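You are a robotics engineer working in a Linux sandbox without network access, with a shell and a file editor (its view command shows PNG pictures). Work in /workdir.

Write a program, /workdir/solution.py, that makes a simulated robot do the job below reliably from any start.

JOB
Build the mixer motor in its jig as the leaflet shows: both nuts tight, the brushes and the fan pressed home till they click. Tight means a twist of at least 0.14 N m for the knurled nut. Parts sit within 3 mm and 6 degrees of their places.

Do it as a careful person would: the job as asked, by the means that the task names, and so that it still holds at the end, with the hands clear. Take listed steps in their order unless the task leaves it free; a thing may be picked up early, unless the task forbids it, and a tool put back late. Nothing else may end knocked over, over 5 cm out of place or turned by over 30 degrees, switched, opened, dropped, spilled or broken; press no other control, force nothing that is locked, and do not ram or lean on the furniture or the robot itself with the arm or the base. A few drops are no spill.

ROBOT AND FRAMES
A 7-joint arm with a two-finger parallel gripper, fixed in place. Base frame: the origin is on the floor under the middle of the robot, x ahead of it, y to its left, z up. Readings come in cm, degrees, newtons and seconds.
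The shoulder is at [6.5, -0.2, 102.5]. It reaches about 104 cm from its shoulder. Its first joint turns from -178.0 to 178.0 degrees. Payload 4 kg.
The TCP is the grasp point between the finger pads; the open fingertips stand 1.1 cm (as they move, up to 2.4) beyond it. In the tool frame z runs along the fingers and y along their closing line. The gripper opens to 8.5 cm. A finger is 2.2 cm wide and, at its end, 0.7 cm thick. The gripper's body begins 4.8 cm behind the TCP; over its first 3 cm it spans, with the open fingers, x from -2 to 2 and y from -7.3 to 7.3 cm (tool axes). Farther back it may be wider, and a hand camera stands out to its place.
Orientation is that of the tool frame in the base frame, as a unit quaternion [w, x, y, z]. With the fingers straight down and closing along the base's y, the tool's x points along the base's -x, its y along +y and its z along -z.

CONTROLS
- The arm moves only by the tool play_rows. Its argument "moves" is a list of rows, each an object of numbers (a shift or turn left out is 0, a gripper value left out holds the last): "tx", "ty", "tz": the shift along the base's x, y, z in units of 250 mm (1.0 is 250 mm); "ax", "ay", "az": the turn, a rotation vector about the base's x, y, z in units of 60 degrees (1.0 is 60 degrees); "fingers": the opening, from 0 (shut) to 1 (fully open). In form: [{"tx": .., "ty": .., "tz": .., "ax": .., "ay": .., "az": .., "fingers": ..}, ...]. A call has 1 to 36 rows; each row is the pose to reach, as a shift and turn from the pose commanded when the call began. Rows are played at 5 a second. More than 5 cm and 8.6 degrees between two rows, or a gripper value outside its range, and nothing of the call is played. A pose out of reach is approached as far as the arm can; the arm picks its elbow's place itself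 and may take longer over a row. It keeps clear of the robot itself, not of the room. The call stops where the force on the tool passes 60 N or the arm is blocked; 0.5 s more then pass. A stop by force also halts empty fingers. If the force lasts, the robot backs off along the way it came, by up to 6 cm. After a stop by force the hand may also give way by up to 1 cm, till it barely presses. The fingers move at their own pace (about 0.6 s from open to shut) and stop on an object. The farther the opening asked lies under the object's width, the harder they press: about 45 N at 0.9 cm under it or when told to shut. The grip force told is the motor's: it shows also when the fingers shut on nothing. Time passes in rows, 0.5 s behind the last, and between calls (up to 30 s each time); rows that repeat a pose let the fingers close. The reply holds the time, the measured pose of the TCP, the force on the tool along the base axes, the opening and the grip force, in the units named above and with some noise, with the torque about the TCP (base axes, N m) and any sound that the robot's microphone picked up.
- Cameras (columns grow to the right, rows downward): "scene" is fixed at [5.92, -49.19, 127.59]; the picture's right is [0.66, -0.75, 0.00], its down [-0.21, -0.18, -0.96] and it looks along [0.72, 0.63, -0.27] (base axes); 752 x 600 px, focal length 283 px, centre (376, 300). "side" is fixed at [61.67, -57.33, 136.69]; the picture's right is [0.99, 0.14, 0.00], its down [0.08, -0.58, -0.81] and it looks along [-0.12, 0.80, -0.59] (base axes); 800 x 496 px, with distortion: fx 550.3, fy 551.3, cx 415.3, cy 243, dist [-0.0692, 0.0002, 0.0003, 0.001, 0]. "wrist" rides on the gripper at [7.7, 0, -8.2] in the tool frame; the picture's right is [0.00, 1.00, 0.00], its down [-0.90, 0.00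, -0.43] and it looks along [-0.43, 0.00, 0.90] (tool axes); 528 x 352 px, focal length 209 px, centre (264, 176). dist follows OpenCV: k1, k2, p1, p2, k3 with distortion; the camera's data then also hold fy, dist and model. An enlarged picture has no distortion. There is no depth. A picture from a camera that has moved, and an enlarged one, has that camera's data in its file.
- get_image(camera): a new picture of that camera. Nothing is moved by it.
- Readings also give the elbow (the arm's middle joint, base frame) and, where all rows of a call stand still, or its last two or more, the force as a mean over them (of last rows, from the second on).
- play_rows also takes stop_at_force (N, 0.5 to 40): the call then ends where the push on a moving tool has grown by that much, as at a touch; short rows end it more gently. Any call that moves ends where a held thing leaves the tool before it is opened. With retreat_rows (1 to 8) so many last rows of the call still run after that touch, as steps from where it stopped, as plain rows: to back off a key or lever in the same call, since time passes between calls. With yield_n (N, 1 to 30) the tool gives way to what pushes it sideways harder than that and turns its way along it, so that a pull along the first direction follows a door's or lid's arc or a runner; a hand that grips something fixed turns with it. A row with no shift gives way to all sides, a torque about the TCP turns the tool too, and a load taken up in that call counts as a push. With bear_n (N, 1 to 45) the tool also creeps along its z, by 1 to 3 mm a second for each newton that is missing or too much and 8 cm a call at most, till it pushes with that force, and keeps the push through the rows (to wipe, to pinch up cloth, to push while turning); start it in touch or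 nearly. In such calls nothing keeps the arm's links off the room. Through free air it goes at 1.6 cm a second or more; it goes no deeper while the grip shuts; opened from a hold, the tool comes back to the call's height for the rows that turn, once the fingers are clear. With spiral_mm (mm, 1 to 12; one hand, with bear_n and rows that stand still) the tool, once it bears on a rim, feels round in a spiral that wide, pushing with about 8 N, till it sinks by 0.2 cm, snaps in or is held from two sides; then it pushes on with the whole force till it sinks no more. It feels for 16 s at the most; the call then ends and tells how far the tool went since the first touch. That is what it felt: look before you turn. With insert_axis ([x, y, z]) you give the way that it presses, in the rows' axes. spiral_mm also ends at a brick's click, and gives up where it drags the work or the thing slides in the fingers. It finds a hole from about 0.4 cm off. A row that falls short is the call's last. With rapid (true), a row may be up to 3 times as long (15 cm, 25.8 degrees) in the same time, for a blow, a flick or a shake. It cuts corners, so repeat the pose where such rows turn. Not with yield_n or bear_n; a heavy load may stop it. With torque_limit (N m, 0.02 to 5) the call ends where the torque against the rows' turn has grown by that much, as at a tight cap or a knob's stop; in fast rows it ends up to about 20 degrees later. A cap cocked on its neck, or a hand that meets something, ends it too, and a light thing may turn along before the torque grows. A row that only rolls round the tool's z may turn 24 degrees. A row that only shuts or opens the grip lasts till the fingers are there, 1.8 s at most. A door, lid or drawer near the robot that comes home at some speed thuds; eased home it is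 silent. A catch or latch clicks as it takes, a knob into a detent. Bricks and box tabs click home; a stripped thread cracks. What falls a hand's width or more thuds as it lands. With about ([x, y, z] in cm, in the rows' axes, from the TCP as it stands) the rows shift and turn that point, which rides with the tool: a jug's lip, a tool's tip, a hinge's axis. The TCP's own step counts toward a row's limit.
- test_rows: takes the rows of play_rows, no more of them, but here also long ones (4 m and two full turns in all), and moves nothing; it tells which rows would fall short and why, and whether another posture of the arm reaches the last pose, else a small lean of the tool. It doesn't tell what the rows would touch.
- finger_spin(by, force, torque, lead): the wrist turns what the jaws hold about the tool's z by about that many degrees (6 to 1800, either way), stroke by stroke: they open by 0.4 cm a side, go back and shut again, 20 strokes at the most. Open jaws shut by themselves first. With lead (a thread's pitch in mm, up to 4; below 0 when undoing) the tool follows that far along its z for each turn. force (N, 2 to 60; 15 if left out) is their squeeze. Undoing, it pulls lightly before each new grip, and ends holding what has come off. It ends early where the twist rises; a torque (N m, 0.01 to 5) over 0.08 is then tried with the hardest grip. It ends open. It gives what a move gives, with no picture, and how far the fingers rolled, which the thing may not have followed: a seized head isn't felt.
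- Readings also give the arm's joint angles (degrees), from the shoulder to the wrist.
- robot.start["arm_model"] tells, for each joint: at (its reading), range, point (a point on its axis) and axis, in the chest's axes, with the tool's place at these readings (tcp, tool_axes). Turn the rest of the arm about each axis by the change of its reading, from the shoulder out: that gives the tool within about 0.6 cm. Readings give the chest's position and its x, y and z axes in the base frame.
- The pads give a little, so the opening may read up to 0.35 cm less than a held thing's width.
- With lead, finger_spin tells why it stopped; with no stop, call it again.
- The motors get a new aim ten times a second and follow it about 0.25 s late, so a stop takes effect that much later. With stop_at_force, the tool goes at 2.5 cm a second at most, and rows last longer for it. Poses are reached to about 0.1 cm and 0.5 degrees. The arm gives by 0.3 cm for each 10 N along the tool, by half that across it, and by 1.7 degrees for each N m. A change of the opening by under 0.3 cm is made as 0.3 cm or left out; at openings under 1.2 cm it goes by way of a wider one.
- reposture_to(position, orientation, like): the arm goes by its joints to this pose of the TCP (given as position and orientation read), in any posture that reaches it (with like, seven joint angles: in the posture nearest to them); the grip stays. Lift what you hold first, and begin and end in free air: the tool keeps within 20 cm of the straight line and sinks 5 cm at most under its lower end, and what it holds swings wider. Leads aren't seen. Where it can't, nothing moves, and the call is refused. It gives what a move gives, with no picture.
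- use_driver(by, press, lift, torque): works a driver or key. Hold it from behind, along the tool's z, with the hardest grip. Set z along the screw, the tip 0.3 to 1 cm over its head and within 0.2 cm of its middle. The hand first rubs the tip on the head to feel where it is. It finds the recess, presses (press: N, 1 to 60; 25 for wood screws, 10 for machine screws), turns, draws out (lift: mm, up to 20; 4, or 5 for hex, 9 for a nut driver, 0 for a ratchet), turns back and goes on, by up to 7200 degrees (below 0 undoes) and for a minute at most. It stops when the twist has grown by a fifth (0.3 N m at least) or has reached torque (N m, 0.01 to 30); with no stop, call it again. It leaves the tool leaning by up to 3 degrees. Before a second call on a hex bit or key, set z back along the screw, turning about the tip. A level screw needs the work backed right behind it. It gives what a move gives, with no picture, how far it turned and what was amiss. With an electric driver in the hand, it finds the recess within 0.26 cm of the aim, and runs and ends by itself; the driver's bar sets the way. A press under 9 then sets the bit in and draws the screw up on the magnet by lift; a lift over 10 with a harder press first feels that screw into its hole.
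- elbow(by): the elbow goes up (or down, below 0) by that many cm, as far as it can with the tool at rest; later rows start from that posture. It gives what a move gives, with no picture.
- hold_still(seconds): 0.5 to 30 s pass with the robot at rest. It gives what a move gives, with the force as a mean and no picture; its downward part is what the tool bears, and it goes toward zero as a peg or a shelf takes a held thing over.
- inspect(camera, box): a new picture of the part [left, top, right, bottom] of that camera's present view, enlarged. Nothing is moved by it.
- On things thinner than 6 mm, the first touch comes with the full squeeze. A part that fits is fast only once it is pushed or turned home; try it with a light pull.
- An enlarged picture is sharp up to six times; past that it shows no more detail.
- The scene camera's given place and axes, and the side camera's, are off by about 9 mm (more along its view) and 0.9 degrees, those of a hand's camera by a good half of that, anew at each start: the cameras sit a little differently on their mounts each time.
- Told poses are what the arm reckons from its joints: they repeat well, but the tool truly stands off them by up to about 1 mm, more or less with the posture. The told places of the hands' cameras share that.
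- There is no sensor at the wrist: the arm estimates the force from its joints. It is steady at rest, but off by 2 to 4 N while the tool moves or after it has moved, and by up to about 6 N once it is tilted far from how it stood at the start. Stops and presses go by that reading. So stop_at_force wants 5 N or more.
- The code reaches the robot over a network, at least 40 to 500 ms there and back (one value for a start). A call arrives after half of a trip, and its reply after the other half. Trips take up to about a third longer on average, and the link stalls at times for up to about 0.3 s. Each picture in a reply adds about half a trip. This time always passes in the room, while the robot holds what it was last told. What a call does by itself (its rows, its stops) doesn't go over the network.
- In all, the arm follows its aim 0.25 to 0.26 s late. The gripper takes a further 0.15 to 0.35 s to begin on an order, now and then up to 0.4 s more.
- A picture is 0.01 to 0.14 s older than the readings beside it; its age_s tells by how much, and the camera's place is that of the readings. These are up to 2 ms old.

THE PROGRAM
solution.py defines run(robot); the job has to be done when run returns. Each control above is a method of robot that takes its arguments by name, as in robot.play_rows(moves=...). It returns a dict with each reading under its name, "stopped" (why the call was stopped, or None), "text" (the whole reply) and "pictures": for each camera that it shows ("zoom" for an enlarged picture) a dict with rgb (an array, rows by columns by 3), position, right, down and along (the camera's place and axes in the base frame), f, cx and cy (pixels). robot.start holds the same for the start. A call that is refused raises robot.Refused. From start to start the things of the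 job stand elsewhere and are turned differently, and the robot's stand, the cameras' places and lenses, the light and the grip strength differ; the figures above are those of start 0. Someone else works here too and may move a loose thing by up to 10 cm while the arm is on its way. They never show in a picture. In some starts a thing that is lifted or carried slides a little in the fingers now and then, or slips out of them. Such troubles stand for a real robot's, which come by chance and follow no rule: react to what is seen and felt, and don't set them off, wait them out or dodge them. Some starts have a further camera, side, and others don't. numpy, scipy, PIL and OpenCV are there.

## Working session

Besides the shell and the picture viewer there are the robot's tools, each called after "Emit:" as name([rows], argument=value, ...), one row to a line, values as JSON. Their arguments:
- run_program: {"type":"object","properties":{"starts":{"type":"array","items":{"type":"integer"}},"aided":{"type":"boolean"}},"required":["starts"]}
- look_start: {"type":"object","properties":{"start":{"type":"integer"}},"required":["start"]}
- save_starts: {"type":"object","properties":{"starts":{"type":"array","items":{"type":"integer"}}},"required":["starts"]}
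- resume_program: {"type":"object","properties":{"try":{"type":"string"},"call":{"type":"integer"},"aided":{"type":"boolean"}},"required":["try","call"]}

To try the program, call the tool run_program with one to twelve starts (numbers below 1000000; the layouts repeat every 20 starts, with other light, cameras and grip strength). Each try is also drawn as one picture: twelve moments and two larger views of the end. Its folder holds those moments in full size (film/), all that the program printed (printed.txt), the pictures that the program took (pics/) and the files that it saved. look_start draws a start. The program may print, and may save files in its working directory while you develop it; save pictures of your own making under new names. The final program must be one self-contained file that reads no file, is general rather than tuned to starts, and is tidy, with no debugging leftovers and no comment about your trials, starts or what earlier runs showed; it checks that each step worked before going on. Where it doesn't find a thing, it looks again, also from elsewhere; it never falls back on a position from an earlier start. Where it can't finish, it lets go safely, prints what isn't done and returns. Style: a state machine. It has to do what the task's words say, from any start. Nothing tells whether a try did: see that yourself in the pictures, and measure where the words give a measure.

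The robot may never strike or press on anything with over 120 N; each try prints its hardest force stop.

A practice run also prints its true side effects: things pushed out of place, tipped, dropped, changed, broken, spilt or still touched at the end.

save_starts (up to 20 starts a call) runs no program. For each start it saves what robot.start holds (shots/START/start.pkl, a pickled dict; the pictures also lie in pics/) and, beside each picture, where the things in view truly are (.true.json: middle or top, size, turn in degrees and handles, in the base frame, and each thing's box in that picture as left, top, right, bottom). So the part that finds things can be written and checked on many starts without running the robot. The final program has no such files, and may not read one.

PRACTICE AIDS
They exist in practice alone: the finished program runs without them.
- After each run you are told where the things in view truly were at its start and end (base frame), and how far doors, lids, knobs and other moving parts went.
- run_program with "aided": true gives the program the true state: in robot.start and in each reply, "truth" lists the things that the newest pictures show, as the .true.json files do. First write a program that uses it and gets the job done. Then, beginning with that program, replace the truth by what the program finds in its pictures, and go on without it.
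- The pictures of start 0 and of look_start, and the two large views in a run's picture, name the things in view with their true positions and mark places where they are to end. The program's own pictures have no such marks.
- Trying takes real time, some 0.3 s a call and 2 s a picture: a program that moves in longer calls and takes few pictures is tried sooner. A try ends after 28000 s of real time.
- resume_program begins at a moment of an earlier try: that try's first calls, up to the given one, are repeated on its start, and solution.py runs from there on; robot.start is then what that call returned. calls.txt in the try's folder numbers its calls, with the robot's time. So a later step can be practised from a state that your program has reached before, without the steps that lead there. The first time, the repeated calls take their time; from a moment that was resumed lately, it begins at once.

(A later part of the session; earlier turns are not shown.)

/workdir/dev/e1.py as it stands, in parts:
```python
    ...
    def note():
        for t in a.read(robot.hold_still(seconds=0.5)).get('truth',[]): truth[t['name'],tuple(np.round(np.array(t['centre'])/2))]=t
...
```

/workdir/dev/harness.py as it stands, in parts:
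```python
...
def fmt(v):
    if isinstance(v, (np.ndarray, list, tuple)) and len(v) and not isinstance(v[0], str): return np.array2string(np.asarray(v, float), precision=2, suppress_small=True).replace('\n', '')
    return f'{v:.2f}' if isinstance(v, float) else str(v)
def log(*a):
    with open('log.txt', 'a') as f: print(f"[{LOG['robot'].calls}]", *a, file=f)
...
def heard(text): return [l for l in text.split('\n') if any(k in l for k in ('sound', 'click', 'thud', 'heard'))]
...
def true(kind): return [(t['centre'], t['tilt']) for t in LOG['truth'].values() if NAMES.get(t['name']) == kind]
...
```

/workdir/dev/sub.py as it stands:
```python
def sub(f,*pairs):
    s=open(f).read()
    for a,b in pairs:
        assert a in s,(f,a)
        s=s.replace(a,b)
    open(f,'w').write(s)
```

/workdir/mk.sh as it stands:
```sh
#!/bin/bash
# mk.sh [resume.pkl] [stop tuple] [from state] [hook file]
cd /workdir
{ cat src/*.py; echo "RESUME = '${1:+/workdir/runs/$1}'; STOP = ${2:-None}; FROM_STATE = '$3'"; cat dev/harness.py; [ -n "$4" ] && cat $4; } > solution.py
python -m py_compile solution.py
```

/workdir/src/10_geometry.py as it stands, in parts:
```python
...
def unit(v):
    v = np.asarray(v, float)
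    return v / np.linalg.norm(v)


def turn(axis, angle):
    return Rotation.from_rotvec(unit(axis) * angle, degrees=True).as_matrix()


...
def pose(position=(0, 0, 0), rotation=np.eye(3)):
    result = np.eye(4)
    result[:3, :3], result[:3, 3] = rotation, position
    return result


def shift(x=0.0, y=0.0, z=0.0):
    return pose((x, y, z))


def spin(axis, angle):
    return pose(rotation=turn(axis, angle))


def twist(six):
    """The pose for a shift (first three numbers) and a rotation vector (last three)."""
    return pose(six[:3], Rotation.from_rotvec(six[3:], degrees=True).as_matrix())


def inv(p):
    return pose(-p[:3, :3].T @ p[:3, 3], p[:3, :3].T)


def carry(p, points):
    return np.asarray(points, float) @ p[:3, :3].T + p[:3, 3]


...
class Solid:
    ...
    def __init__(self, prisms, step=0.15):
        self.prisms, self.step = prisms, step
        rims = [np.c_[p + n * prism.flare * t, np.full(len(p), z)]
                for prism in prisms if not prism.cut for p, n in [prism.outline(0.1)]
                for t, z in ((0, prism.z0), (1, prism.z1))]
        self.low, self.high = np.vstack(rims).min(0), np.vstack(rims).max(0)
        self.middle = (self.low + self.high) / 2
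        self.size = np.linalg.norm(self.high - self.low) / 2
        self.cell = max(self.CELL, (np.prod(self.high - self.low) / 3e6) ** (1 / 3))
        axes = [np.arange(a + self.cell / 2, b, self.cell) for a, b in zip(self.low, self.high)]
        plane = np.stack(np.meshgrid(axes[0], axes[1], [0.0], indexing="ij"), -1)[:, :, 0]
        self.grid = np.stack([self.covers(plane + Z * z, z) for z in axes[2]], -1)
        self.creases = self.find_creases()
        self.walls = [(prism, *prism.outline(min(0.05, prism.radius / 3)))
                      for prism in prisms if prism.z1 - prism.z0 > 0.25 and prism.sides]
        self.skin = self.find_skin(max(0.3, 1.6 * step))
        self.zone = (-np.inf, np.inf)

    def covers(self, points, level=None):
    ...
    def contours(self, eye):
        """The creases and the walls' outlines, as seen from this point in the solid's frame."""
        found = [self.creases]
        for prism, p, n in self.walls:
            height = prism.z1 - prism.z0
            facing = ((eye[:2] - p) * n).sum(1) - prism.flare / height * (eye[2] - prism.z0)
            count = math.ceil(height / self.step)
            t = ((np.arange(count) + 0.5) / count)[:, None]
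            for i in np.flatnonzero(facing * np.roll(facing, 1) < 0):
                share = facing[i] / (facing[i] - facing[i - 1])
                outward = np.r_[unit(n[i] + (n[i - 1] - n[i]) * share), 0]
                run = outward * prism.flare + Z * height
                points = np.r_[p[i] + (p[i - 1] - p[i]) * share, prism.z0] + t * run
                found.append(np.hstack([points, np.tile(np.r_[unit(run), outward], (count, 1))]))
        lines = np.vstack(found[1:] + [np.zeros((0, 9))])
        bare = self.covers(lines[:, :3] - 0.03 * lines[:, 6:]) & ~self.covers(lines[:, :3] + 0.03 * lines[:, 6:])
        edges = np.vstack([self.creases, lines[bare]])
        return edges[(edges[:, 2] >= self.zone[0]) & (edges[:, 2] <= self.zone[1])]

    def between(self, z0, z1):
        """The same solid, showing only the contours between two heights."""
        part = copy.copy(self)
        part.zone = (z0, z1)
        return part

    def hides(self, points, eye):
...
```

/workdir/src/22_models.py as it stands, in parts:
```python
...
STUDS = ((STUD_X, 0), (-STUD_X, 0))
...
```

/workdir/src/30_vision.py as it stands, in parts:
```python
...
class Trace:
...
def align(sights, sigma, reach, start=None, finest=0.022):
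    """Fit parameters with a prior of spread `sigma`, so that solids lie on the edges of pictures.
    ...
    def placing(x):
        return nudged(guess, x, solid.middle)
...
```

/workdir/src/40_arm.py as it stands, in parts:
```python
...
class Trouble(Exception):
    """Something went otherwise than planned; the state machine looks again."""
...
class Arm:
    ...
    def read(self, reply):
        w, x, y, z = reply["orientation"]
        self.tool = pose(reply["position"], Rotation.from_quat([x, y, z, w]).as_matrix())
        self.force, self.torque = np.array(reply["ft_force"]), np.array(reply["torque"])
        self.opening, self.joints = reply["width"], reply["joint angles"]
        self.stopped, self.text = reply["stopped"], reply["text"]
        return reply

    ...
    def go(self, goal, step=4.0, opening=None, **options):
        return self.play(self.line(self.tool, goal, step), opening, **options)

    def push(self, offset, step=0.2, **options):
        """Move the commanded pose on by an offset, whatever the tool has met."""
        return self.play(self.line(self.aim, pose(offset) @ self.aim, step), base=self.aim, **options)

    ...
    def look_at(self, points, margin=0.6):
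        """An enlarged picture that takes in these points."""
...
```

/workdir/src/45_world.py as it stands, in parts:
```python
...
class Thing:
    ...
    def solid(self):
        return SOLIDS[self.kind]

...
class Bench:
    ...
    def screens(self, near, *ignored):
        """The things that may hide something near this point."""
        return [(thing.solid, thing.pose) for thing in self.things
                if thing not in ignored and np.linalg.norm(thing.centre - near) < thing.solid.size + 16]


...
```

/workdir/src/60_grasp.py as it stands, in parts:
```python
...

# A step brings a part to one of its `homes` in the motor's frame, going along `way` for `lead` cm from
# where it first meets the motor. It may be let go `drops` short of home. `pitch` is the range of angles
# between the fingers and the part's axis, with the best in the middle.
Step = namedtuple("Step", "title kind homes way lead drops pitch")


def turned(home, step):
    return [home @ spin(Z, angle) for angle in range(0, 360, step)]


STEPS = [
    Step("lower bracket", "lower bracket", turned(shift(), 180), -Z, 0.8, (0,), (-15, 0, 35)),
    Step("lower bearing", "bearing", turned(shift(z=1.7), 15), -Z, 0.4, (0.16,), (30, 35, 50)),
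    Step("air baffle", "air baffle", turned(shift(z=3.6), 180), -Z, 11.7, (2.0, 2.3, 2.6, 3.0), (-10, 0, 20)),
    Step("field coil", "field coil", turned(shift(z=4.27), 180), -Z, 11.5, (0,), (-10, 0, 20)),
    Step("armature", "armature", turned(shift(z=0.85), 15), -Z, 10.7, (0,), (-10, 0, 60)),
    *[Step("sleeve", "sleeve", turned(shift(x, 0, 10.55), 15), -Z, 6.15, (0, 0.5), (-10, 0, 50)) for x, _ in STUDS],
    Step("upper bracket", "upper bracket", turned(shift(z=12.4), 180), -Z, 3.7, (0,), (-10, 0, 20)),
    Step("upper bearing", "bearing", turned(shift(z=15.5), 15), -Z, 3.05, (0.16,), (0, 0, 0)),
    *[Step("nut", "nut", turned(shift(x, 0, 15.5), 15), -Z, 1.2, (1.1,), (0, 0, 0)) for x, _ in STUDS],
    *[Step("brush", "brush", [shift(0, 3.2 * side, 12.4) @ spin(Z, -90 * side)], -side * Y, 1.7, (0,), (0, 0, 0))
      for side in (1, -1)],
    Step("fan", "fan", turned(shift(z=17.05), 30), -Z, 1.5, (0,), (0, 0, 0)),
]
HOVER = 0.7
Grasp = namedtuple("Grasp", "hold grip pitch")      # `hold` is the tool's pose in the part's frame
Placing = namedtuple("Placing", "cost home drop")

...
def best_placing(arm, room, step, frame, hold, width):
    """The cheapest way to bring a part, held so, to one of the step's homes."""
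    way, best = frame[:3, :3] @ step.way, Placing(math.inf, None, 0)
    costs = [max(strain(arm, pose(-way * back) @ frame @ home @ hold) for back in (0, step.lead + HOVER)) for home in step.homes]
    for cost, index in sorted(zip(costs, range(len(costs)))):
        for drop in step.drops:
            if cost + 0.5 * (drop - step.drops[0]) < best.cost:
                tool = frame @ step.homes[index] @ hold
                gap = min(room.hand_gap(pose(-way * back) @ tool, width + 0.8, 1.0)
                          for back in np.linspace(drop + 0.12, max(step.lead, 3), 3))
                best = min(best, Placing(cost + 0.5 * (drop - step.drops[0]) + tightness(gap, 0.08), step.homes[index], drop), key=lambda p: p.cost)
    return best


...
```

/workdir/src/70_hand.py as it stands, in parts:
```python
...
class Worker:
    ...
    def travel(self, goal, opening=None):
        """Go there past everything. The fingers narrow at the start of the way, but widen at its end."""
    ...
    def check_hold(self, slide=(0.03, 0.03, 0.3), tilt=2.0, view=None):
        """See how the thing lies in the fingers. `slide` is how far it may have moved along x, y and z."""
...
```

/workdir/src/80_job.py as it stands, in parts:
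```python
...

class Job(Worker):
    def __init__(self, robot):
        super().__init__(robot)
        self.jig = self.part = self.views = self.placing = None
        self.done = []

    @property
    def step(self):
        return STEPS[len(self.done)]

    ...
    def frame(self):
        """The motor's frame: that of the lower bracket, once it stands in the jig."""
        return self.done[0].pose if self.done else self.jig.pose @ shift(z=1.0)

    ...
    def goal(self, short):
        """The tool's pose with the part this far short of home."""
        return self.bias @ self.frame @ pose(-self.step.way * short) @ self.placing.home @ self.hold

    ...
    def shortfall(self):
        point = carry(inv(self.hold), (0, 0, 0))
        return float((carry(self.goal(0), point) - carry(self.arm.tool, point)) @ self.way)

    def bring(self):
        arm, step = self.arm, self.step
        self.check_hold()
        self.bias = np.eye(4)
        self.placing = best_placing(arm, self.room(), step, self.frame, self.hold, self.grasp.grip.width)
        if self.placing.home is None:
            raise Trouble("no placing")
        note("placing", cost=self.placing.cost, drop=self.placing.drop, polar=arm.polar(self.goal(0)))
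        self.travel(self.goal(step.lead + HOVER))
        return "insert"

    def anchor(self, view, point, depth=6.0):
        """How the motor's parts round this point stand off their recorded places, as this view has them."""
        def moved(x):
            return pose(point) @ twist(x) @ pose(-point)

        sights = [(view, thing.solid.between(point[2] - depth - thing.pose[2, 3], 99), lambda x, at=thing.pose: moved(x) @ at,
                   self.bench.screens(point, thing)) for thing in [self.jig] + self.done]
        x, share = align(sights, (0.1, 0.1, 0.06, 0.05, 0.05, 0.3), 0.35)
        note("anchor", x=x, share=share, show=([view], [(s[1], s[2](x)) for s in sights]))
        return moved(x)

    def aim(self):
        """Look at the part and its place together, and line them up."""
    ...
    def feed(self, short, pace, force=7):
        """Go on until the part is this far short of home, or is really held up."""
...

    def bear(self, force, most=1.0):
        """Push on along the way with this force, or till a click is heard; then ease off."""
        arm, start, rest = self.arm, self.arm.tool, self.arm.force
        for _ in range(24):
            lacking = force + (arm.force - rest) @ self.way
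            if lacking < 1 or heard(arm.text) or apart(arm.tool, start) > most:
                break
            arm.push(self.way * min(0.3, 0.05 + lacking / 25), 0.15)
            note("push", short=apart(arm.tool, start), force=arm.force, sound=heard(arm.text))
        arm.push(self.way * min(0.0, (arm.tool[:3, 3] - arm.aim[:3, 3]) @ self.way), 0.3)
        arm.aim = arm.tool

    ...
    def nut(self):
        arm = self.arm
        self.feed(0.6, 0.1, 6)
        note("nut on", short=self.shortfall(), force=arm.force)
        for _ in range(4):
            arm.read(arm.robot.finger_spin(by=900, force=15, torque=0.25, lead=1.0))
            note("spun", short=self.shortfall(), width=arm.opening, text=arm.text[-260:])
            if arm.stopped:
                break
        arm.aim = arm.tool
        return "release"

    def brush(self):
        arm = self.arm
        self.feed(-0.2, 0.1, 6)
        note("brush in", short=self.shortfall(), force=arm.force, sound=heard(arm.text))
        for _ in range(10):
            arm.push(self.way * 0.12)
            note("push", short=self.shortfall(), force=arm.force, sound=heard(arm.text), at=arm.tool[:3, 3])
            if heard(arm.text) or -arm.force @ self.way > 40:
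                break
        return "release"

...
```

```bash
cd /workdir && cat dev/harness.py dev/tools.py dev/sub.py dev/mont.py; ls runs/020_start0 | head -80; ./lg 020
```

```text
# ======== development harness
import pickle, sys, types, time, traceback, os
LOG = {'n': 0, 'file': None, 'robot': None, 'truth': {}}
def fmt(v):
    if isinstance(v, (np.ndarray, list, tuple)) and len(v) and not isinstance(v[0], str): return np.array2string(np.asarray(v, float), precision=2, suppress_small=True).replace('\n', '')
    return f'{v:.2f}' if isinstance(v, float) else str(v)
def log(*a):
    with open('log.txt', 'a') as f: print(f"[{LOG['robot'].calls}]", *a, file=f)
def note(what, thing=None, placed=None, share=None, views=(), show=None, **kw):
    s = what
    if what == 'push' and not kw['sound'] and LOG['job'].step.kind == 'bearing': return
    if thing is not None:
        s += f' {thing.kind} share {share:.2f} at {fmt(carry(placed, thing.solid.middle))} moved {fmt(carry(placed, thing.solid.middle) - thing.centre)} rot {fmt(rotvec(placed @ inv(thing.pose)))}'
        show = (views, [(thing.solid, placed)])
        if what in ('verified', 'located'):
            LOG['robot'].hold_still(seconds=0.5)
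            T = [t for t in LOG['truth'].values() if NAMES.get(t['name']) == thing.kind]
            if T: t = min(T, key=lambda t: math.dist(t['centre'], carry(placed, thing.solid.middle))); s += f" TRUE {t['centre']} tilt {t['tilt']}"
    elif share is not None: kw['share'] = share
    if show:
        ims = []
        for v in show[0]:
            im = np.ascontiguousarray(v.rgb.copy())
            for solid, at in show[1]:
                job = LOG['job']
                others = job.bench.screens(at[:3, 3], thing) if job.bench else []
                others = [(a, b) for a, b in others if not (a.prisms is solid.prisms and apart(b, at) < 1)]
                e = v.visible(solid, at, others)
                for u, w in v.project(carry(at, e[:, :3])): cv2.circle(im, (int(u * 16), int(w * 16)), 12, (0, 255, 0), -1, cv2.LINE_AA, 4)
            ims.append(im)
        name = f"n{LOG['robot'].calls:04d}_{what.replace(' ', '')}.jpg"
        cv2.imwrite(name, np.hstack(ims)[..., ::-1])
    log(s, ' '.join(f'{k}={fmt(v)}' for k, v in kw.items()))
class Counting:
    def __init__(self, robot, calls=0): self._r, self.calls, self.start, self.Refused = robot, calls, robot.start, robot.Refused
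    def __getattr__(self, name):
        f = getattr(self._r, name)
        def call(**kw):
            r = f(**kw); self.calls += 1
            for t in r.get('truth', []) or []:
                for k in [k for k in LOG['truth'] if k[0] == t['name'] and math.dist(k[1], t['centre']) < 1]: del LOG['truth'][k]
                LOG['truth'][t['name'], tuple(t['centre'])] = t
            return r
        return call
def heard(text): return [l for l in text.split('\n') if any(k in l for k in ('sound', 'click', 'thud', 'heard'))]
def surveyed(job): job.arm.read(job.arm.robot.hold_still(seconds=0.5))
NAMES = {"lower bracket": "lower bracket", "sealed bearing": "bearing", "mixer armature": "armature", "air baffle": "air baffle", "field coil": "field coil", "upper bracket": "upper bracket", "spacer sleeve": "sleeve", "knurled nut": "nut", "carbon brush": "brush", "cooling fan": "fan", "drilled block": "block", "parts board": "board", "leaflet": "leaflet"}
def from_truth(t):
    kind = NAMES.get(t['name'])
    if not kind: return None
    R = turn(Z, t['yaw']); c = np.array(t['centre'], float)
    if kind == 'leaflet': return Thing(kind, pose(np.r_[c[:2], 72] - R @ Y * 9.65, R @ turn(X, 62.5)))
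    if kind == 'brush': R = turn(Z, t['yaw'] + 90)
    elif t['tilt'] > 5: R = R @ turn(X, t['tilt'])
    return Thing(kind, pose(c - R @ SOLIDS[kind].middle, R))
def truth_census(job): return [x for x in map(from_truth, LOG['truth'].values()) if x]
if 'census' not in globals(): census = truth_census
class P(pickle.Pickler):
    def persistent_id(self, o):
        if isinstance(o, Counting): return 'robot'
        if isinstance(o, type) and o.__name__ in globals() and globals()[o.__name__] is o and o.__module__ == Thing.__module__: return 'class ' + o.__name__
        if isinstance(o, Solid) : return 'solid ' + [k for k, v in SOLIDS.items() if v.prisms is o.prisms][0]
class U(pickle.Unpickler):
    def persistent_load(self, i):
        return LOG['robot'] if i == 'robot' else globals()[i[6:]] if i.startswith('class') else SOLIDS[i[6:]]
View.__getstate__ = lambda self: {**self.__dict__, 'blurred': {}, 'fields': {}}
def run(robot):
    LOG['robot'] = r = Counting(robot)
    if RESUME:
        job, state, r.calls = U(open(RESUME, 'rb')).load()
        state = FROM_STATE or state
    else: job, state = Job(r), 'survey'
    LOG['job'] = job; t0 = time.time()
    try:
        if 'hook' in globals(): state = hook(job, state)
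        while state:
            log('==', state, STEPS[min(len(job.done), 13)].title, f't={time.time() - t0:.0f}')
            with open(f's{r.calls:04d}_{len(job.done)}_{state}.pkl', 'wb') as f: P(f).dump((job, state, r.calls))
            if STOP and (len(job.done), state) == STOP: break
            state = job.advance(state) if hasattr(job, 'advance') else getattr(job, state)()
    except Exception:
        log(traceback.format_exc()[-900:])
    print('done', len(job.done), state)
def side(job, point, name, half=3.0, cam='side'):
    p = pickle.load(open(f'/workdir/shots/{START}/start.pkl', 'rb'))['pictures'][cam]
    q = carry(inv(camera_pose(p)), point); u, v = q[:2] / q[2] * p['f'] + (p['cx'], p['cy']); h = max(half * p['f'] / q[2], 40)
    z = LOG['robot'].inspect(camera=cam, box=[int(u - 1.6 * h), int(v - h), int(u + 1.6 * h), int(v + h)])['pictures']['zoom']
    cv2.imwrite(name + '.jpg', z['rgb'][..., ::-1])
def true(kind): return [(t['centre'], t['tilt']) for t in LOG['truth'].values() if NAMES.get(t['name']) == kind]
START = 0
import sys, pickle, glob, json
sys.path.insert(0,'/workdir/dev')
_src=''.join(open(f).read() for f in sorted(glob.glob('/workdir/src/*.py')))
exec(compile(_src,'all_src','exec'),globals())
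np.set_printoptions(precision=3,suppress=True,linewidth=200)
M0=pose([7.557,-0.03,-8.234],np.array([[0,1,0],[-0.90265,0,-0.43037],[-0.43037,0,0.90265]]).T)
class E:
    mount=M0.copy(); doubt=0.6
def campose(z):
    return pose(z['position'],Rotation.from_matrix(np.column_stack([z['right'],z['down'],z['along']])).as_matrix())
def mkview(z,eye=E): return View(z,campose(z)@inv(M0),z.get('w',8.5),eye)
def rectify(v,frame,half,res=0.02,grid=1.0):
    hx,hy=half
    xs=np.arange(-hx,hx,res); ys=np.arange(hy,-hy,-res)
    P=np.stack(np.meshgrid(xs,ys,[0.]),-1)[:,:,0]
    px=v.project(carry(frame,P)).astype(np.float32)
    im=cv2.remap(v.rgb,px[...,0],px[...,1],cv2.INTER_CUBIC)
    if grid:
        o=im.copy()
        for g in np.arange(-20,20,grid):
            c=(255,0,0) if abs(g)<1e-6 else (0,255,0)
            cv2.line(o,(int(round((g+hx)/res)),0),(int(round((g+hx)/res)),5000),c,1); cv2.line(o,(0,int(round((hy-g)/res))),(5000,int(round((hy-g)/res))),c,1)
        im=cv2.addWeighted(im,0.7,o,0.3,0)
    return im
def overlay(v,items,sc=1.0,others=(),crop=False):
    im=cv2.resize(v.rgb,None,fx=sc,fy=sc,interpolation=cv2.INTER_CUBIC)
    for solid,at in items:
        e=v.visible(solid,at,others)
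        for u,w in (v.project(carry(at,e[:,:3]))+0.5)*sc-0.5:
            cv2.circle(im,(int(u*16),int(w*16)),10,(0,255,0),-1,cv2.LINE_AA,4)
    return im
def sheet(ims,cols,out='/tmp/m1.png'):
    h=max(i.shape[0] for i in ims); w=max(i.shape[1] for i in ims)
    ims=[np.pad(i,((0,h-i.shape[0]),(0,w-i.shape[1]),(0,0))) for i in ims]
    while len(ims)%cols: ims.append(np.zeros_like(ims[0]))
    cv2.imwrite(out,np.vstack([np.hstack(ims[i:i+cols]) for i in range(0,len(ims),cols)])[...,::-1])
def loop_report(solid,pairs,spread=0.04):
    """per rim: outward and height correction from (view,pose) pairs"""
    for k,prism in enumerate(solid.prisms):
        for t,z in ((0,prism.z0),(1,prism.z1)):
            p,n=prism.outline(0.02); tree=cKDTree(np.c_[p+n*prism.flare*t,np.full(len(p),z)])
            trs=[]
            for v,at in pairs:
                e=v.visible(solid,at); d,i=tree.query(e[:,:3]); m=(d<0.015)&(abs(e[:,5])<0.1)
                if m.sum()<5: continue
                e=e[m]; nn=np.c_[n[i[m]],np.zeros(m.sum())]
                tc=inv(v.camera)@at; tr=Trace(v,e,tc,0.2)
                J=[]
                for dd in (nn,np.tile(Z,(len(nn),1))):
                    J.append(((v.pixels(carry(tc,e[:,:3]+1e-3*dd))-tr.origin)*tr.normal).sum(1)/1e-3)
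                trs.append((tr,np.stack(J,1)))
            if not trs: continue
            x=np.zeros(2)
            for sp in (spread,spread,spread,spread*.6,spread*.6,0.015,0.015,0.015):
                A=np.eye(2)*0.3; b=-0.3*x; W=[]
                for tr,J in trs:
                    g,w=tr.match(J@x,sp); Jc=J/tr.scale; A=A+Jc.T@(Jc*w[:,None]); b=b+Jc.T@(g*w); W.append(w)
                x=x+np.linalg.solve(A,b)
            W=np.concatenate(W); size=2*(prism.half+prism.flare*t)
            if W.mean()>0.15: print(f'  {k} {"cut" if prism.cut else "add"} at {prism.at} size {size} -> {size+2*x[0]}  z {z:.2f} -> {z+x[1]:.3f}  n={len(W)} w={W.mean():.2f}')
def load_state(path):
    class U(pickle.Unpickler):
        def persistent_load(self, i):
            return None if i == 'robot' else globals()[i[6:]] if i.startswith('class') else SOLIDS[i[6:]]
    return U(open(path if path.startswith('/') else '/workdir/runs/'+path,'rb')).load()[0]
def sub(f,*pairs):
    s=open(f).read()
    for a,b in pairs:
        assert a in s,(f,a)
        s=s.replace(a,b)
    open(f,'w').write(s)
import sys, cv2, numpy as np
# mont.py out cols scale files...
out,cols,sc=sys.argv[1],int(sys.argv[2]),float(sys.argv[3]); fs=sys.argv[4:]
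ims=[cv2.imread(f) for f in fs]
h,w=ims[0].shape[:2]; h=int(h*sc); w=int(w*sc)
ims=[cv2.resize(i,(w,h),interpolation=cv2.INTER_CUBIC if sc>1 else cv2.INTER_AREA) for i in ims]
for i,f in zip(ims,fs): cv2.putText(i,f.split('/')[-1][:-4],(4,14),0,0.45,(0,255,255),1)
while len(ims)%cols: ims.append(np.zeros_like(ims[0]))
cv2.imwrite(out,np.vstack([np.hstack(ims[i:i+cols]) for i in range(0,len(ims),cols)]))
calls.txt
film.png
log.txt
n0226_anchor.jpg
n0227_verified.jpg
n0232_located.jpg
n0234_pre-grasp.jpg
n0239_inhand.jpg
n0241_inhand.jpg
n0243_inhand.jpg
n0244_anchor.jpg
printed.txt
s0219_4_release.pkl
s0221_4_verify.pkl
s0227_5_locate.pkl
s0232_5_pick.pkl
s0240_5_bring.pkl
s0242_5_insert.pkl
solution.py
[217] push short=0.01 force=[-1.  -4.1  4. ] sound=[]
[218] push short=0.03 force=[-2.2 -5.1  9.8] sound=[]
[219] [([49.8, 25.0, 82.7], 0)]
[226] anchor x=[ 0.02 -0.05  0.03  0.07 -0.06  0.11] share=0.58
[226] anchor x=[ 0.02 -0.01 -0.01  0.05  0.09  0.16] share=0.50
[227] verified armature share 0.56 at [49.74 25.18 82.69] moved [-0.01  0.04 -0.07] rot [0.22 0.08 0.  ] TRUE [49.8, 25.0, 82.6] tilt 0 local=[-0.08 -0.02  0.78] tilt=0.25
[227] == locate sleeve t=16
[232] located sleeve share 0.64 at [57.77 27.05 74.1 ] moved [-0.03  0.05  0.  ] rot [-0. -0.  0.] TRUE [57.8, 27.0, 74.1] tilt 0 score=0.75
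[232] grasp cost=0.09 pitch=0 hold=[0.   0.   4.29] polar=[27.58 58.4  76.29 -0.   -0.    0.  ]
[234] pre-grasp sleeve share 0.71 at [57.77 27.04 74.11] moved [-0.   -0.01  0.01] rot [ 0.08 -0.05  0.  ] 
[238] closed width=1.24 want=1.20 force=[-1.  -2.   0.9] err=[-0.04 -0.03  0.02]
[239] in hand sleeve share 0.60 at [57.7  27.04 74.07] moved [-0.07  0.   -0.04] rot [ 0.19 -0.13  0.02] x=[-0.08 -0.03  0.   -0.01  0.09  0.  ]
[241] in hand sleeve share 0.77 at [57.74 27.03 78.05] moved [ 0.04 -0.02  3.98] rot [ 0.22 -0.39 -0.02] x=[ 0.   -0.    0.01 -0.03  0.45 -0.  ]
[241] placing cost=0.10 drop=0 polar=[25.93 48.64 87.9  -0.42  0.13 30.09]
[243] in hand sleeve share 0.76 at [49.7  21.32 92.54] moved [-8.04 -5.7  14.49] rot [-0.56  0.27 28.51] x=[ 0.   -0.    0.   -0.03  0.03 -0.  ]
[244] anchor x=[ 0.07 -0.06  0.02  0.   -0.    0.26] share=0.54
[247] aimed errs=[0.02 0.03 0.04]
[249] inserted short=5.98 force=[-0.7 -0.3 -0.2] off=[ 0.   -0.03  5.98] sound=[]
[249] Traceback (most recent call last):
  File "solution.py", line 1473, in run
    state = job.advance(state) if hasattr(job, 'advance') else getattr(job, state)()
                                                               ~~~~~~~~~~~~~~~~~~~^^
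  File "solution.py", line 1313, in insert
    raise Trouble("stuck")
<run_path>.Trouble: stuck
```

```bash
cd /workdir && python dev/mont.py /tmp/m1.png 2 1.4 runs/020_start0/n0243_inhand.jpg runs/020_start0/n0244_anchor.jpg && tail -12 runs/020_start0/calls.txt | cut -c1-250; ls start0/pics pics | head -30; ls shots
```

```text
238 416.8 s play_rows
239 417.0 s inspect
240 418.9 s play_rows
241 419.1 s inspect
242 422.8 s play_rows
243 423.0 s inspect
244 423.3 s inspect
245 424.5 s play_rows
246 425.4 s play_rows
247 426.5 s play_rows
248 428.8 s play_rows
249 430.4 s play_rows
pics:

start0/pics:
000_scene.json
000_scene.png
000_side.json
000_side.png
000_wrist.json
000_wrist.png
0
1
10
11
12
13
14
15
16
17
18
19
2
3
4
5
6
7
8
9
```

View /tmp/m1.png

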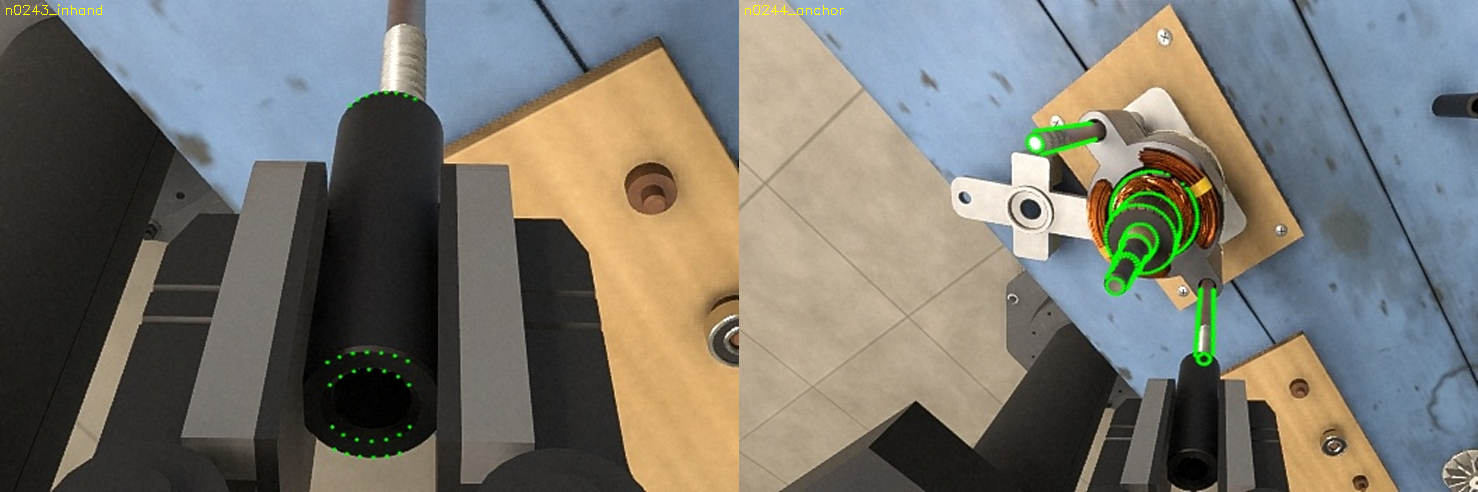

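View /workdir/start0/pics/000_side.png

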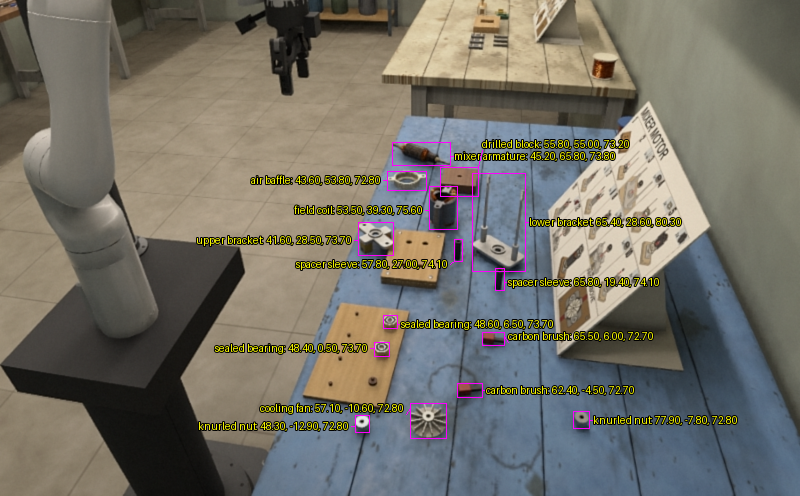

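```bash
cd /workdir && cat > dev/h_t.py <<'EOF'
def hook(job, state):
    arm = job.arm
    job.aim()
    job.feed(job.step.lead - 0.8, 0.1, 6)
    arm.read(arm.robot.hold_still(seconds=0.5))
    note("fed", short=job.shortfall(), force=arm.force, torque=arm.torque, t=true('sleeve'), b=true('lower bracket')) if 0 else log(job.shortfall(), arm.force, arm.torque, true('sleeve'), true('lower bracket'))
    job.check_hold()
    arm.aim = arm.tool
    for i in range(6):
        arm.push(job.way * 0.12)
        log('push', round(job.shortfall(), 2), arm.force, arm.torque, heard(arm.text), fmt(arm.tool[:3, 3] - job.goal(0)[:3, 3]))
    job.check_hold()
    arm.read(arm.robot.hold_still(seconds=0.5))
    log(true('sleeve'), true('lower bracket'))
    return None
EOF
./mk.sh 020_start0/s0242_5_insert.pkl None "" dev/h_t.py
```

```text
(no output)
```

Emit:
resume_program(try="runs/020_start0", call=242, aided=true)

```text
start 0: the program ran to its end; ended at 437 s after 16 calls; force stops 0; side effects: mix spacer1 is still touched; picture: runs/021_start0/film.png
truly, at the start (base frame, cm): lower bracket middle [65.4, 28.6, 80.3], turned -40.0 degrees; sealed bearing middle [48.6, 6.5, 73.7], turned -92.0 degrees; mixer armature middle [45.2, 65.8, 73.8], turned 61.0 degrees; air baffle middle [43.6, 53.8, 72.8], turned 18.0 degrees; field coil middle [53.5, 39.3, 75.6], turned -100.0 degrees; upper bracket middle [41.6, 28.5, 73.7], turned -44.0 degrees; sealed bearing middle [48.4, 0.5, 73.7], turned -92.0 degrees; spacer sleeve middle [65.8, 19.4, 74.1], turned -167.0 degrees; spacer sleeve middle [57.8, 27.0, 74.1], turned -179.0 degrees; knurled nut middle [77.9, -7.8, 72.8], turned -47.0 degrees; carbon brush middle [65.5, 6.0, 72.7], turned -93.0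 degrees; knurled nut middle [48.3, -12.9, 72.8], turned 24.0 degrees; carbon brush middle [62.4, -4.5, 72.7], turned -75.0 degrees; cooling fan middle [57.1, -10.6, 72.8], turned 50.0 degrees; drilled block middle [55.8, 55.0, 73.2], turned -90.0 degrees
truly, at the end (base frame, cm): lower bracket middle [49.8, 25.0, 81.3], turned -90.0 degrees; sealed bearing middle [49.8, 25.0, 75.2], turned 30.0 degrees; mixer armature middle [49.8, 25.0, 82.6], turned 74.0 degrees; air baffle middle [49.8, 24.9, 77.5], turned 90.0 degrees; field coil middle [49.8, 25.0, 80.9], turned -90.0 degrees; upper bracket middle [41.6, 28.5, 73.7], turned -44.0 degrees; sealed bearing middle [48.4, 0.5, 73.7], turned -92.0 degrees; spacer sleeve middle [65.8, 19.4, 74.1], turned -167.0 degrees; spacer sleeve middle [49.9, 21.1, 90.3], turned -150.0 degrees; knurled nut middle [77.9, -7.8, 72.8], turned -47.0 degrees; carbon brush middle [65.5, 6.0, 72.7], turned -93.0 degrees; knurled nut middle [48.3, -12.9, 72.8], turned 24.0 degrees; carbon brush middle [62.4, -4.5, 72.7], turned -75.0 degrees; cooling fan middle [57.1, -10.6, 72.8], turned 50.0 degrees; parts board middle [44.9, 0.6, 73.0], turned -92.0 degrees; leaflet middle [85.3, 25.1, 85.3], turned -91.0 degrees
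done 5 None
```

```bash
cd /workdir && ./lg 021
```

```text
[243] in hand sleeve share 0.74 at [49.69 21.28 92.53] moved [-8.06 -5.75 14.48] rot [-0.58  0.25 28.51] x=[ 0.   -0.    0.   -0.03  0.03 -0.  ]
[244] anchor x=[ 0.05 -0.1   0.01 -0.    0.    0.27] share=0.54
[247] aimed errs=[0.03 0.04 0.03]
[249] 5.323660672784855 [-1.7 -2.1 -0.2] [ 0.15 -0.56  0.3 ] [([49.9, 21.2, 92.1], 1), ([65.8, 19.4, 74.1], 0), ([49.9, 21.1, 91.0], 1)] [([49.8, 25.0, 81.3], 0)]
[250] in hand sleeve share 0.77 at [49.77 21.09 90.99] moved [ 0.09 -0.19 -1.54] rot [-0.09  0.54 -0.04] x=[ 0.   -0.    0.   -0.03  0.   -0.  ]
[251] push 5.2 [-1.1 -2.7 -0.4] [ 0.26 -0.42  0.25] [] [ 0.04 -0.1   5.2 ]
[252] push 5.1 [-1.2 -2.8 -0.7] [ 0.18 -0.52  0.29] [] [ 0.02 -0.09  5.1 ]
[253] push 4.98 [-1.3 -2.3  0.6] [ 0.17 -0.48  0.28] [] [ 0.03 -0.1   4.98]
[254] push 4.79 [-1.2 -2.4  0.2] [ 0.16 -0.51  0.26] [] [ 0.02 -0.09  4.79]
[255] push 4.68 [-0.8 -3.  -0.8] [ 0.24 -0.49  0.2 ] [] [ 0.03 -0.07  4.68]
[256] push 4.57 [-1.5 -2.7 -0.5] [ 0.28 -0.62  0.29] [] [ 0.01 -0.07  4.57]
[257] in hand sleeve share 0.76 at [49.74 21.1  90.25] moved [-0.03  0.01 -0.74] rot [ 0.07 -0.05 -0.  ] x=[ 0.   -0.    0.   -0.02  0.08 -0.  ]
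[258] [([49.9, 21.2, 92.1], 1), ([65.8, 19.4, 74.1], 0), ([49.9, 21.1, 90.3], 1)] [([49.8, 25.0, 81.3], 0)]
```

```bash
cd /workdir && python - <<'EOF'
exec(open('dev/sub.py').read())
sub('src/10_geometry.py',
("        self.zone = (-np.inf, np.inf)\n","        self.zone = None\n"),
("""        return edges[(edges[:, 2] >= self.zone[0]) & (edges[:, 2] <= self.zone[1])]

    def between(self, z0, z1):
        \"\"\"The same solid, showing only the contours between two heights.\"\"\"
        part = copy.copy(self)
        part.zone = (z0, z1)
        return part
""","""        return edges if self.zone is None else edges[self.zone(edges[:, :3])]

    def within(self, zone):
        \"\"\"The same solid, showing only the contour points that pass this test.\"\"\"
        part = copy.copy(self)
        part.zone = zone
        return part
"""))
s=open('src/80_job.py').read()
a=s.index("    def anchor("); b=s.index("    def bear(")
s=s[:a]+'''    def anchor(self, view, point, reach=9.0, kinds=None):
        """How the motor's parts round this point stand off their recorded places, as this view has them."""
        def moved(x):
            return pose(point) @ twist(x) @ pose(-point)

        sights = []
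        for thing in [self.jig] + self.done:
            if kinds is None or thing.kind in kinds:
                near = thing.solid.within(lambda p, q=carry(inv(thing.pose), point): np.linalg.norm(p - q, axis=1) < reach)
                sights.append((view, near, lambda x, at=thing.pose: moved(x) @ at, self.bench.screens(point, thing)))
        x, share = align(sights, (0.1, 0.1, 0.04, 0.05, 0.05, 0.3), 0.35)
        note("anchor", x=x, share=share, show=([view], [(s[1], s[2](x)) for s in sights]))
        return moved(x)

    def aim(self):
        """Look at the part and its place together, and line them up."""
        arm, step = self.arm, self.step
        self.check_hold()
        entry = carry(self.frame @ self.placing.home, (0, 0, 0)) - self.way * step.lead
        around = entry + step.guide[0] * np.array([(a, b, 0) for a in (-0.6, 0.6) for b in (-0.6, 0.6)] + [(0, 0, -0.8)])
        self.bias = self.anchor(arm.look_at(around, 0.5), entry, *step.guide)
        errs = []
        for gap in (0.9, 0.5, 0.35, 0.25, 0.2, 0.2):
            arm.go(self.goal(step.lead + gap), 0.4 if gap > 0.6 else 0.2)
            off = carry(arm.tool @ inv(self.hold), (0, 0, 0)) - carry(self.goal(step.lead + gap) @ inv(self.hold), (0, 0, 0))
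            errs.append(np.linalg.norm(np.cross(off, self.way)))
            if gap < 0.4 and errs[-1] < 0.04:
                break
        note("aimed", errs=errs)

    def feed(self, short, pace, force=7):
        """Go on until the part is this far short of home, or is really held up."""
        arm = self.arm
        for _ in range(8):
            before = self.shortfall()
            if arm.go(self.goal(short), pace, stop_at_force=force):
                return True
            if before - self.shortfall() < 0.07:
                break
        return False

    def work_in(self, end, enough):
        """Feed the part on to `end`. Held up with more than `enough` to go, try a little to each side."""
        arm, tries, centre, deepest = self.arm, 0, self.bias, self.shortfall()
        side = unit(np.cross(self.way, self.frame[:3, 0]))
        while tries <= len(PECKS):
            first = max(end, self.shortfall() - 0.9)
            if self.feed(first, 0.1) and (first == end or self.feed(end, 0.3)) or self.shortfall() < enough:
                return True
            short = self.shortfall()
            note("held up", short=short, force=arm.force, tries=tries)
            if short < deepest - 0.6:
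                tries, centre, deepest = 0, self.bias, short
            arm.go(self.goal(short + 0.4), 0.2)
            radius, angle = PECKS[tries % len(PECKS)]
            self.bias, tries = pose(turn(self.way, angle) @ side * radius) @ centre, tries + 1
            arm.go(self.goal(short + 0.3), 0.1)
        return False

    def insert(self):
        arm, step = self.arm, self.step
        self.aim()
        drop = self.placing.drop
        if not self.work_in(drop if drop > 0.4 else -0.4, max(drop, step.tight) + 0.3):
            raise Trouble("stuck")
        note("inserted", short=self.shortfall(), force=arm.force, off=arm.tool[:3, 3] - self.goal(0)[:3, 3], sound=heard(arm.text))
        if step.kind in ("nut", "brush", "fan"):
            return step.kind
        if step.kind == "bearing":
            self.bear(13)
            note("bore", short=self.shortfall(), force=arm.force)
            return "seat"
        return "release"

'''+s[b:]
s=s.replace("self.travel(self.goal(step.lead + HOVER))","self.travel(self.goal(step.lead + step.hover))")
s=s.replace("class Job(Worker):","PECKS = [(0.11, angle) for angle in (0, 180, 60, 240, 120, 300)] + [(0.22, angle) for angle in range(0, 360, 40)]\n\n\nclass Job(Worker):")
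s=s.replace("""        self.feed(0.6, 0.1, 6)
        note("nut on", short=self.shortfall(), force=arm.force)
""","").replace("""        self.feed(-0.2, 0.1, 6)
        note("brush in", short=self.shortfall(), force=arm.force, sound=heard(arm.text))
""","")
open('src/80_job.py','w').write(s)
s=open('src/60_grasp.py').read()
a=s.index("# A step brings"); b=s.index("Grasp = namedtuple")
s=s[:a]+'''# A step brings a part to one of its `homes` in the motor's frame, going along `way` for `lead` cm from
# where it first meets the motor; the last `tight` cm take force. It may be let go `drops` short of home.
# `pitch` is the range of angles between the fingers and the part's axis, with the best in the middle.
# It is aimed from `hover` cm off, by the `guide`: how far round the entry to look, and at which parts.
Step = namedtuple("Step", "title kind homes way lead tight drops pitch hover guide")
BY_STUD, BY_STUDS = (3.4, ("lower bracket",)), (7.0, ("lower bracket",))


def turned(home, step):
    return [home @ spin(Z, angle) for angle in range(0, 360, step)]


STEPS = [
    Step("lower bracket", "lower bracket", turned(shift(), 180), -Z, 0.8, 0, (0,), (-15, 0, 35), 1.2, (10.0, ("jig",))),
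    Step("lower bearing", "bearing", turned(shift(z=1.7), 15), -Z, 0.4, 0.4, (0.16,), (30, 35, 50), 1.2, (6.0, ("lower bracket",))),
    Step("air baffle", "air baffle", turned(shift(z=3.6), 180), -Z, 11.7, 0, (2.0, 2.3, 2.6, 3.0), (-10, 0, 20), 2.0, BY_STUDS),
    Step("field coil", "field coil", turned(shift(z=4.27), 180), -Z, 11.5, 0, (0,), (-10, 0, 20), 2.0, BY_STUDS),
    Step("armature", "armature", turned(shift(z=0.8), 15), -Z, 10.7, 0, (0,), (-10, 0, 60), 1.0, (7.0, None)),
    *[Step("sleeve", "sleeve", turned(shift(x, 0, 10.55), 15), -Z, 6.15, 0, (0, 0.5), (-10, 0, 50), 2.0, BY_STUD) for x, _ in STUDS],
    Step("upper bracket", "upper bracket", turned(shift(z=12.4), 180), -Z, 3.7, 0, (0,), (-10, 0, 20), 2.5, BY_STUDS),
    Step("upper bearing", "bearing", turned(shift(z=15.5), 15), -Z, 3.05, 0.4, (0.16,), (0, 0, 0), 2.5, (3.4, ("armature",))),
    *[Step("nut", "nut", turned(shift(x, 0, 15.5), 15), -Z, 1.2, 1.1, (0.3,), (0, 0, 0), 2.5, BY_STUD) for x, _ in STUDS],
    *[Step("brush", "brush", [shift(0, 3.2 * side, 12.4) @ spin(Z, -90 * side)], -side * Y, 1.7, 0.5, (0,), (0, 0, 0), 1.0,
           (5.0, ("upper bracket",))) for side in (1, -1)],
    Step("fan", "fan", turned(shift(z=17.05), 30), -Z, 1.5, 1.2, (0,), (0, 0, 0), 5.0, (3.4, ("armature",))),
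]
'''+s[b:]
s=s.replace("step.lead + HOVER","step.lead + step.hover")
open('src/60_grasp.py','w').write(s)
EOF
./mk.sh 020_start0/s0240_5_bring.pkl "(8,'pick')"
```

```text
(no output)
```

Emit:
resume_program(try="runs/020_start0", call=240, aided=true)

```text
start 0: the program ran to its end; ended at 572 s after 88 calls; force stops 0; side effects: none; picture: runs/022_start0/film.png
truly, at the start (base frame, cm): lower bracket middle [65.4, 28.6, 80.3], turned -40.0 degrees; sealed bearing middle [48.6, 6.5, 73.7], turned -92.0 degrees; mixer armature middle [45.2, 65.8, 73.8], turned 61.0 degrees; air baffle middle [43.6, 53.8, 72.8], turned 18.0 degrees; field coil middle [53.5, 39.3, 75.6], turned -100.0 degrees; upper bracket middle [41.6, 28.5, 73.7], turned -44.0 degrees; sealed bearing middle [48.4, 0.5, 73.7], turned -92.0 degrees; spacer sleeve middle [65.8, 19.4, 74.1], turned -167.0 degrees; spacer sleeve middle [57.8, 27.0, 74.1], turned -179.0 degrees; knurled nut middle [77.9, -7.8, 72.8], turned -47.0 degrees; carbon brush middle [65.5, 6.0, 72.7], turned -93.0 degrees; knurled nut middle [48.3, -12.9, 72.8], turned 24.0 degrees; carbon brush middle [62.4, -4.5, 72.7], turned -75.0 degrees; cooling fan middle [57.1, -10.6, 72.8], turned 50.0 degrees; drilled block middle [55.8, 55.0, 73.2], turned -90.0 degrees
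truly, at the end (base frame, cm): lower bracket middle [49.8, 25.0, 81.3], turned -90.0 degrees; sealed bearing middle [49.8, 25.1, 75.1], turned 30.0 degrees; mixer armature middle [49.8, 25.0, 82.6], turned 74.0 degrees; air baffle middle [49.8, 25.1, 77.5], turned 90.0 degrees; field coil middle [49.8, 25.1, 80.9], turned -90.0 degrees; upper bracket middle [49.8, 25.1, 86.9], turned -90.0 degrees; sealed bearing middle [48.4, 0.5, 73.7], turned -92.0 degrees; spacer sleeve middle [49.8, 29.0, 85.5], turned -121.0 degrees; spacer sleeve middle [49.8, 21.1, 85.5], turned -150.0 degrees; knurled nut middle [77.9, -7.8, 72.8], turned -47.0 degrees; carbon brush middle [65.5, 6.0, 72.7], turned -93.0 degrees; knurled nut middle [48.3, -12.9, 72.8], turned 24.0 degrees; carbon brush middle [62.4, -4.5, 72.7], turned -75.0 degrees; cooling fan middle [57.1, -10.6, 72.8], turned 50.0 degrees; parts board middle [44.9, 0.6, 73.0], turned -92.0 degrees
done 8 pick
```

```bash
cd /workdir && ./lg 022 "in hand\|pre-grasp\|closed"
```

```text
[241] placing cost=0.10 drop=0 polar=[25.93 48.64 87.9  -0.42  0.13 30.09]
[244] anchor x=[ 0.04 -0.09  0.   -0.   -0.   -0.  ] share=0.81
[249] aimed errs=[0.04 0.05 0.05 0.08 0.04]
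[252] inserted short=-0.19 force=[-2.7 -4.7  3.4] off=[ 0.02 -0.04 -0.19] sound=[]
[259] anchor x=[ 0.09 -0.1   0.02  0.02 -0.03  0.09] share=0.47
[259] anchor x=[ 0.06  0.05  0.03 -0.01 -0.01  0.06] share=0.45
[260] verified sleeve share 0.71 at [49.8  21.25 85.68] moved [ 0.08  0.01 -0.03] rot [0.03 0.34 0.  ] TRUE [49.9, 21.1, 85.5] tilt 0 local=[ 3.89  0.07 10.52] tilt=0.35
[260] == locate sleeve t=37
[265] located sleeve share 0.73 at [65.76 19.53 74.1 ] moved [-0.04  0.13  0.  ] rot [-0. -0. -0.] TRUE [65.8, 19.4, 74.1] tilt 0 score=0.83
[265] grasp cost=0.08 pitch=0 hold=[0.   0.   4.29] polar=[18.09 62.85 76.29 -0.   -0.    0.  ]
[273] placing cost=0.09 drop=0 polar=[33.59 52.61 87.85 -0.21  0.15 30.94]
[276] anchor x=[-0.01 -0.09  0.01 -0.   -0.   -0.  ] share=0.65
[282] aimed errs=[0.06 0.11 0.1  0.08 0.12 0.09]
[284] inserted short=-0.18 force=[-0.4 -3.9  1.7] off=[-0.04  0.03 -0.18] sound=[]
[291] anchor x=[ 0.04 -0.03  0.04  0.01 -0.03  0.01] share=0.42
[291] anchor x=[ 0.03 -0.09  0.03 -0.    0.01  0.  ] share=0.60
[292] verified sleeve share 0.61 at [49.74 29.08 85.63] moved [-0.05  0.04 -0.08] rot [ 0.07 -0.05  0.  ] TRUE [49.8, 29.0, 85.5] tilt 0 local=[-3.94 -0.05 10.47] tilt=0.09
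[292] == locate upper bracket t=95
[297] located upper bracket share 0.55 at [41.57 28.58 73.7 ] moved [-0.03  0.08  0.  ] rot [-0.   -0.    0.11] TRUE [41.6, 28.5, 73.7] tilt 0 score=0.63
[297] grasp cost=3.27 pitch=5 hold=[-0.   -2.6   3.35] polar=[38.33 43.03 75.3   0.67 -4.95  7.78]
[305] placing cost=0.05 drop=0 polar=[ 31.46  48.18  88.73  -2.23  -3.86 -31.68]
[308] anchor x=[ 0.05 -0.05  0.02  0.   -0.    0.01] share=0.73
[313] aimed errs=[0.05 0.06 0.09 0.14 0.02]
[315] inserted short=-0.20 force=[ 2.2 -3.7  2.1] off=[-0.02  0.01 -0.21] sound=[]
[322] anchor x=[ 0.03  0.06 -0.02  0.03  0.03 -0.26] share=0.47
[322] anchor x=[ 0.   -0.02 -0.01  0.05  0.05  0.05] share=0.40
[323] verified upper bracket share 0.54 at [49.77 25.13 87.03] moved [ 0.02 -0.01 -0.19] rot [-0.54  0.24  0.43] TRUE [49.8, 25.1, 86.9] tilt 0 local=[ 0.02  0.01 12.21] tilt=0.58
[323] == locate upper bearing t=137
[328] located bearing share 0.56 at [48.39  0.6  73.7 ] moved [-0.01  0.1  -0.  ] rot [-0. -0.  0.] TRUE [48.4, 0.5, 73.7] tilt 0 score=0.77
```

```bash
cd /workdir && python - <<'EOF'
exec(open('dev/sub.py').read())
sub('src/60_grasp.py',("shift(z=4.27), 180), -Z, 11.5","shift(z=4.17), 180), -Z, 11.6"),("10.55), 15), -Z, 6.15","10.45), 15), -Z, 6.25"),
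("shift(z=12.4), 180), -Z, 3.7","shift(z=12.15), 180), -Z, 3.85"),("shift(z=15.5), 15), -Z, 3.05","shift(z=15.25), 15), -Z, 3.25"),
("15.5), 15), -Z, 1.2, 1.1","15.25), 15), -Z, 1.45, 1.1"),("side, 12.4)","side, 12.15)"),("z=17.05","z=17.0"))
EOF
cat > dev/h_t.py <<'EOF'
def hook(job, state):
    job.done[7].pose = shift(z=-0.25) @ job.done[7].pose
    for t in job.done[5:7]: t.pose = shift(z=-0.1) @ t.pose
    return state
EOF
ls runs/022_start0/s03*; ./mk.sh 022_start0/s0328_8_pick.pkl "(10,'locate')" "" dev/h_t.py
```

```text
runs/022_start0/s0304_7_bring.pkl
runs/022_start0/s0306_7_insert.pkl
runs/022_start0/s0315_7_release.pkl
runs/022_start0/s0317_7_verify.pkl
runs/022_start0/s0323_8_locate.pkl
runs/022_start0/s0328_8_pick.pkl
```

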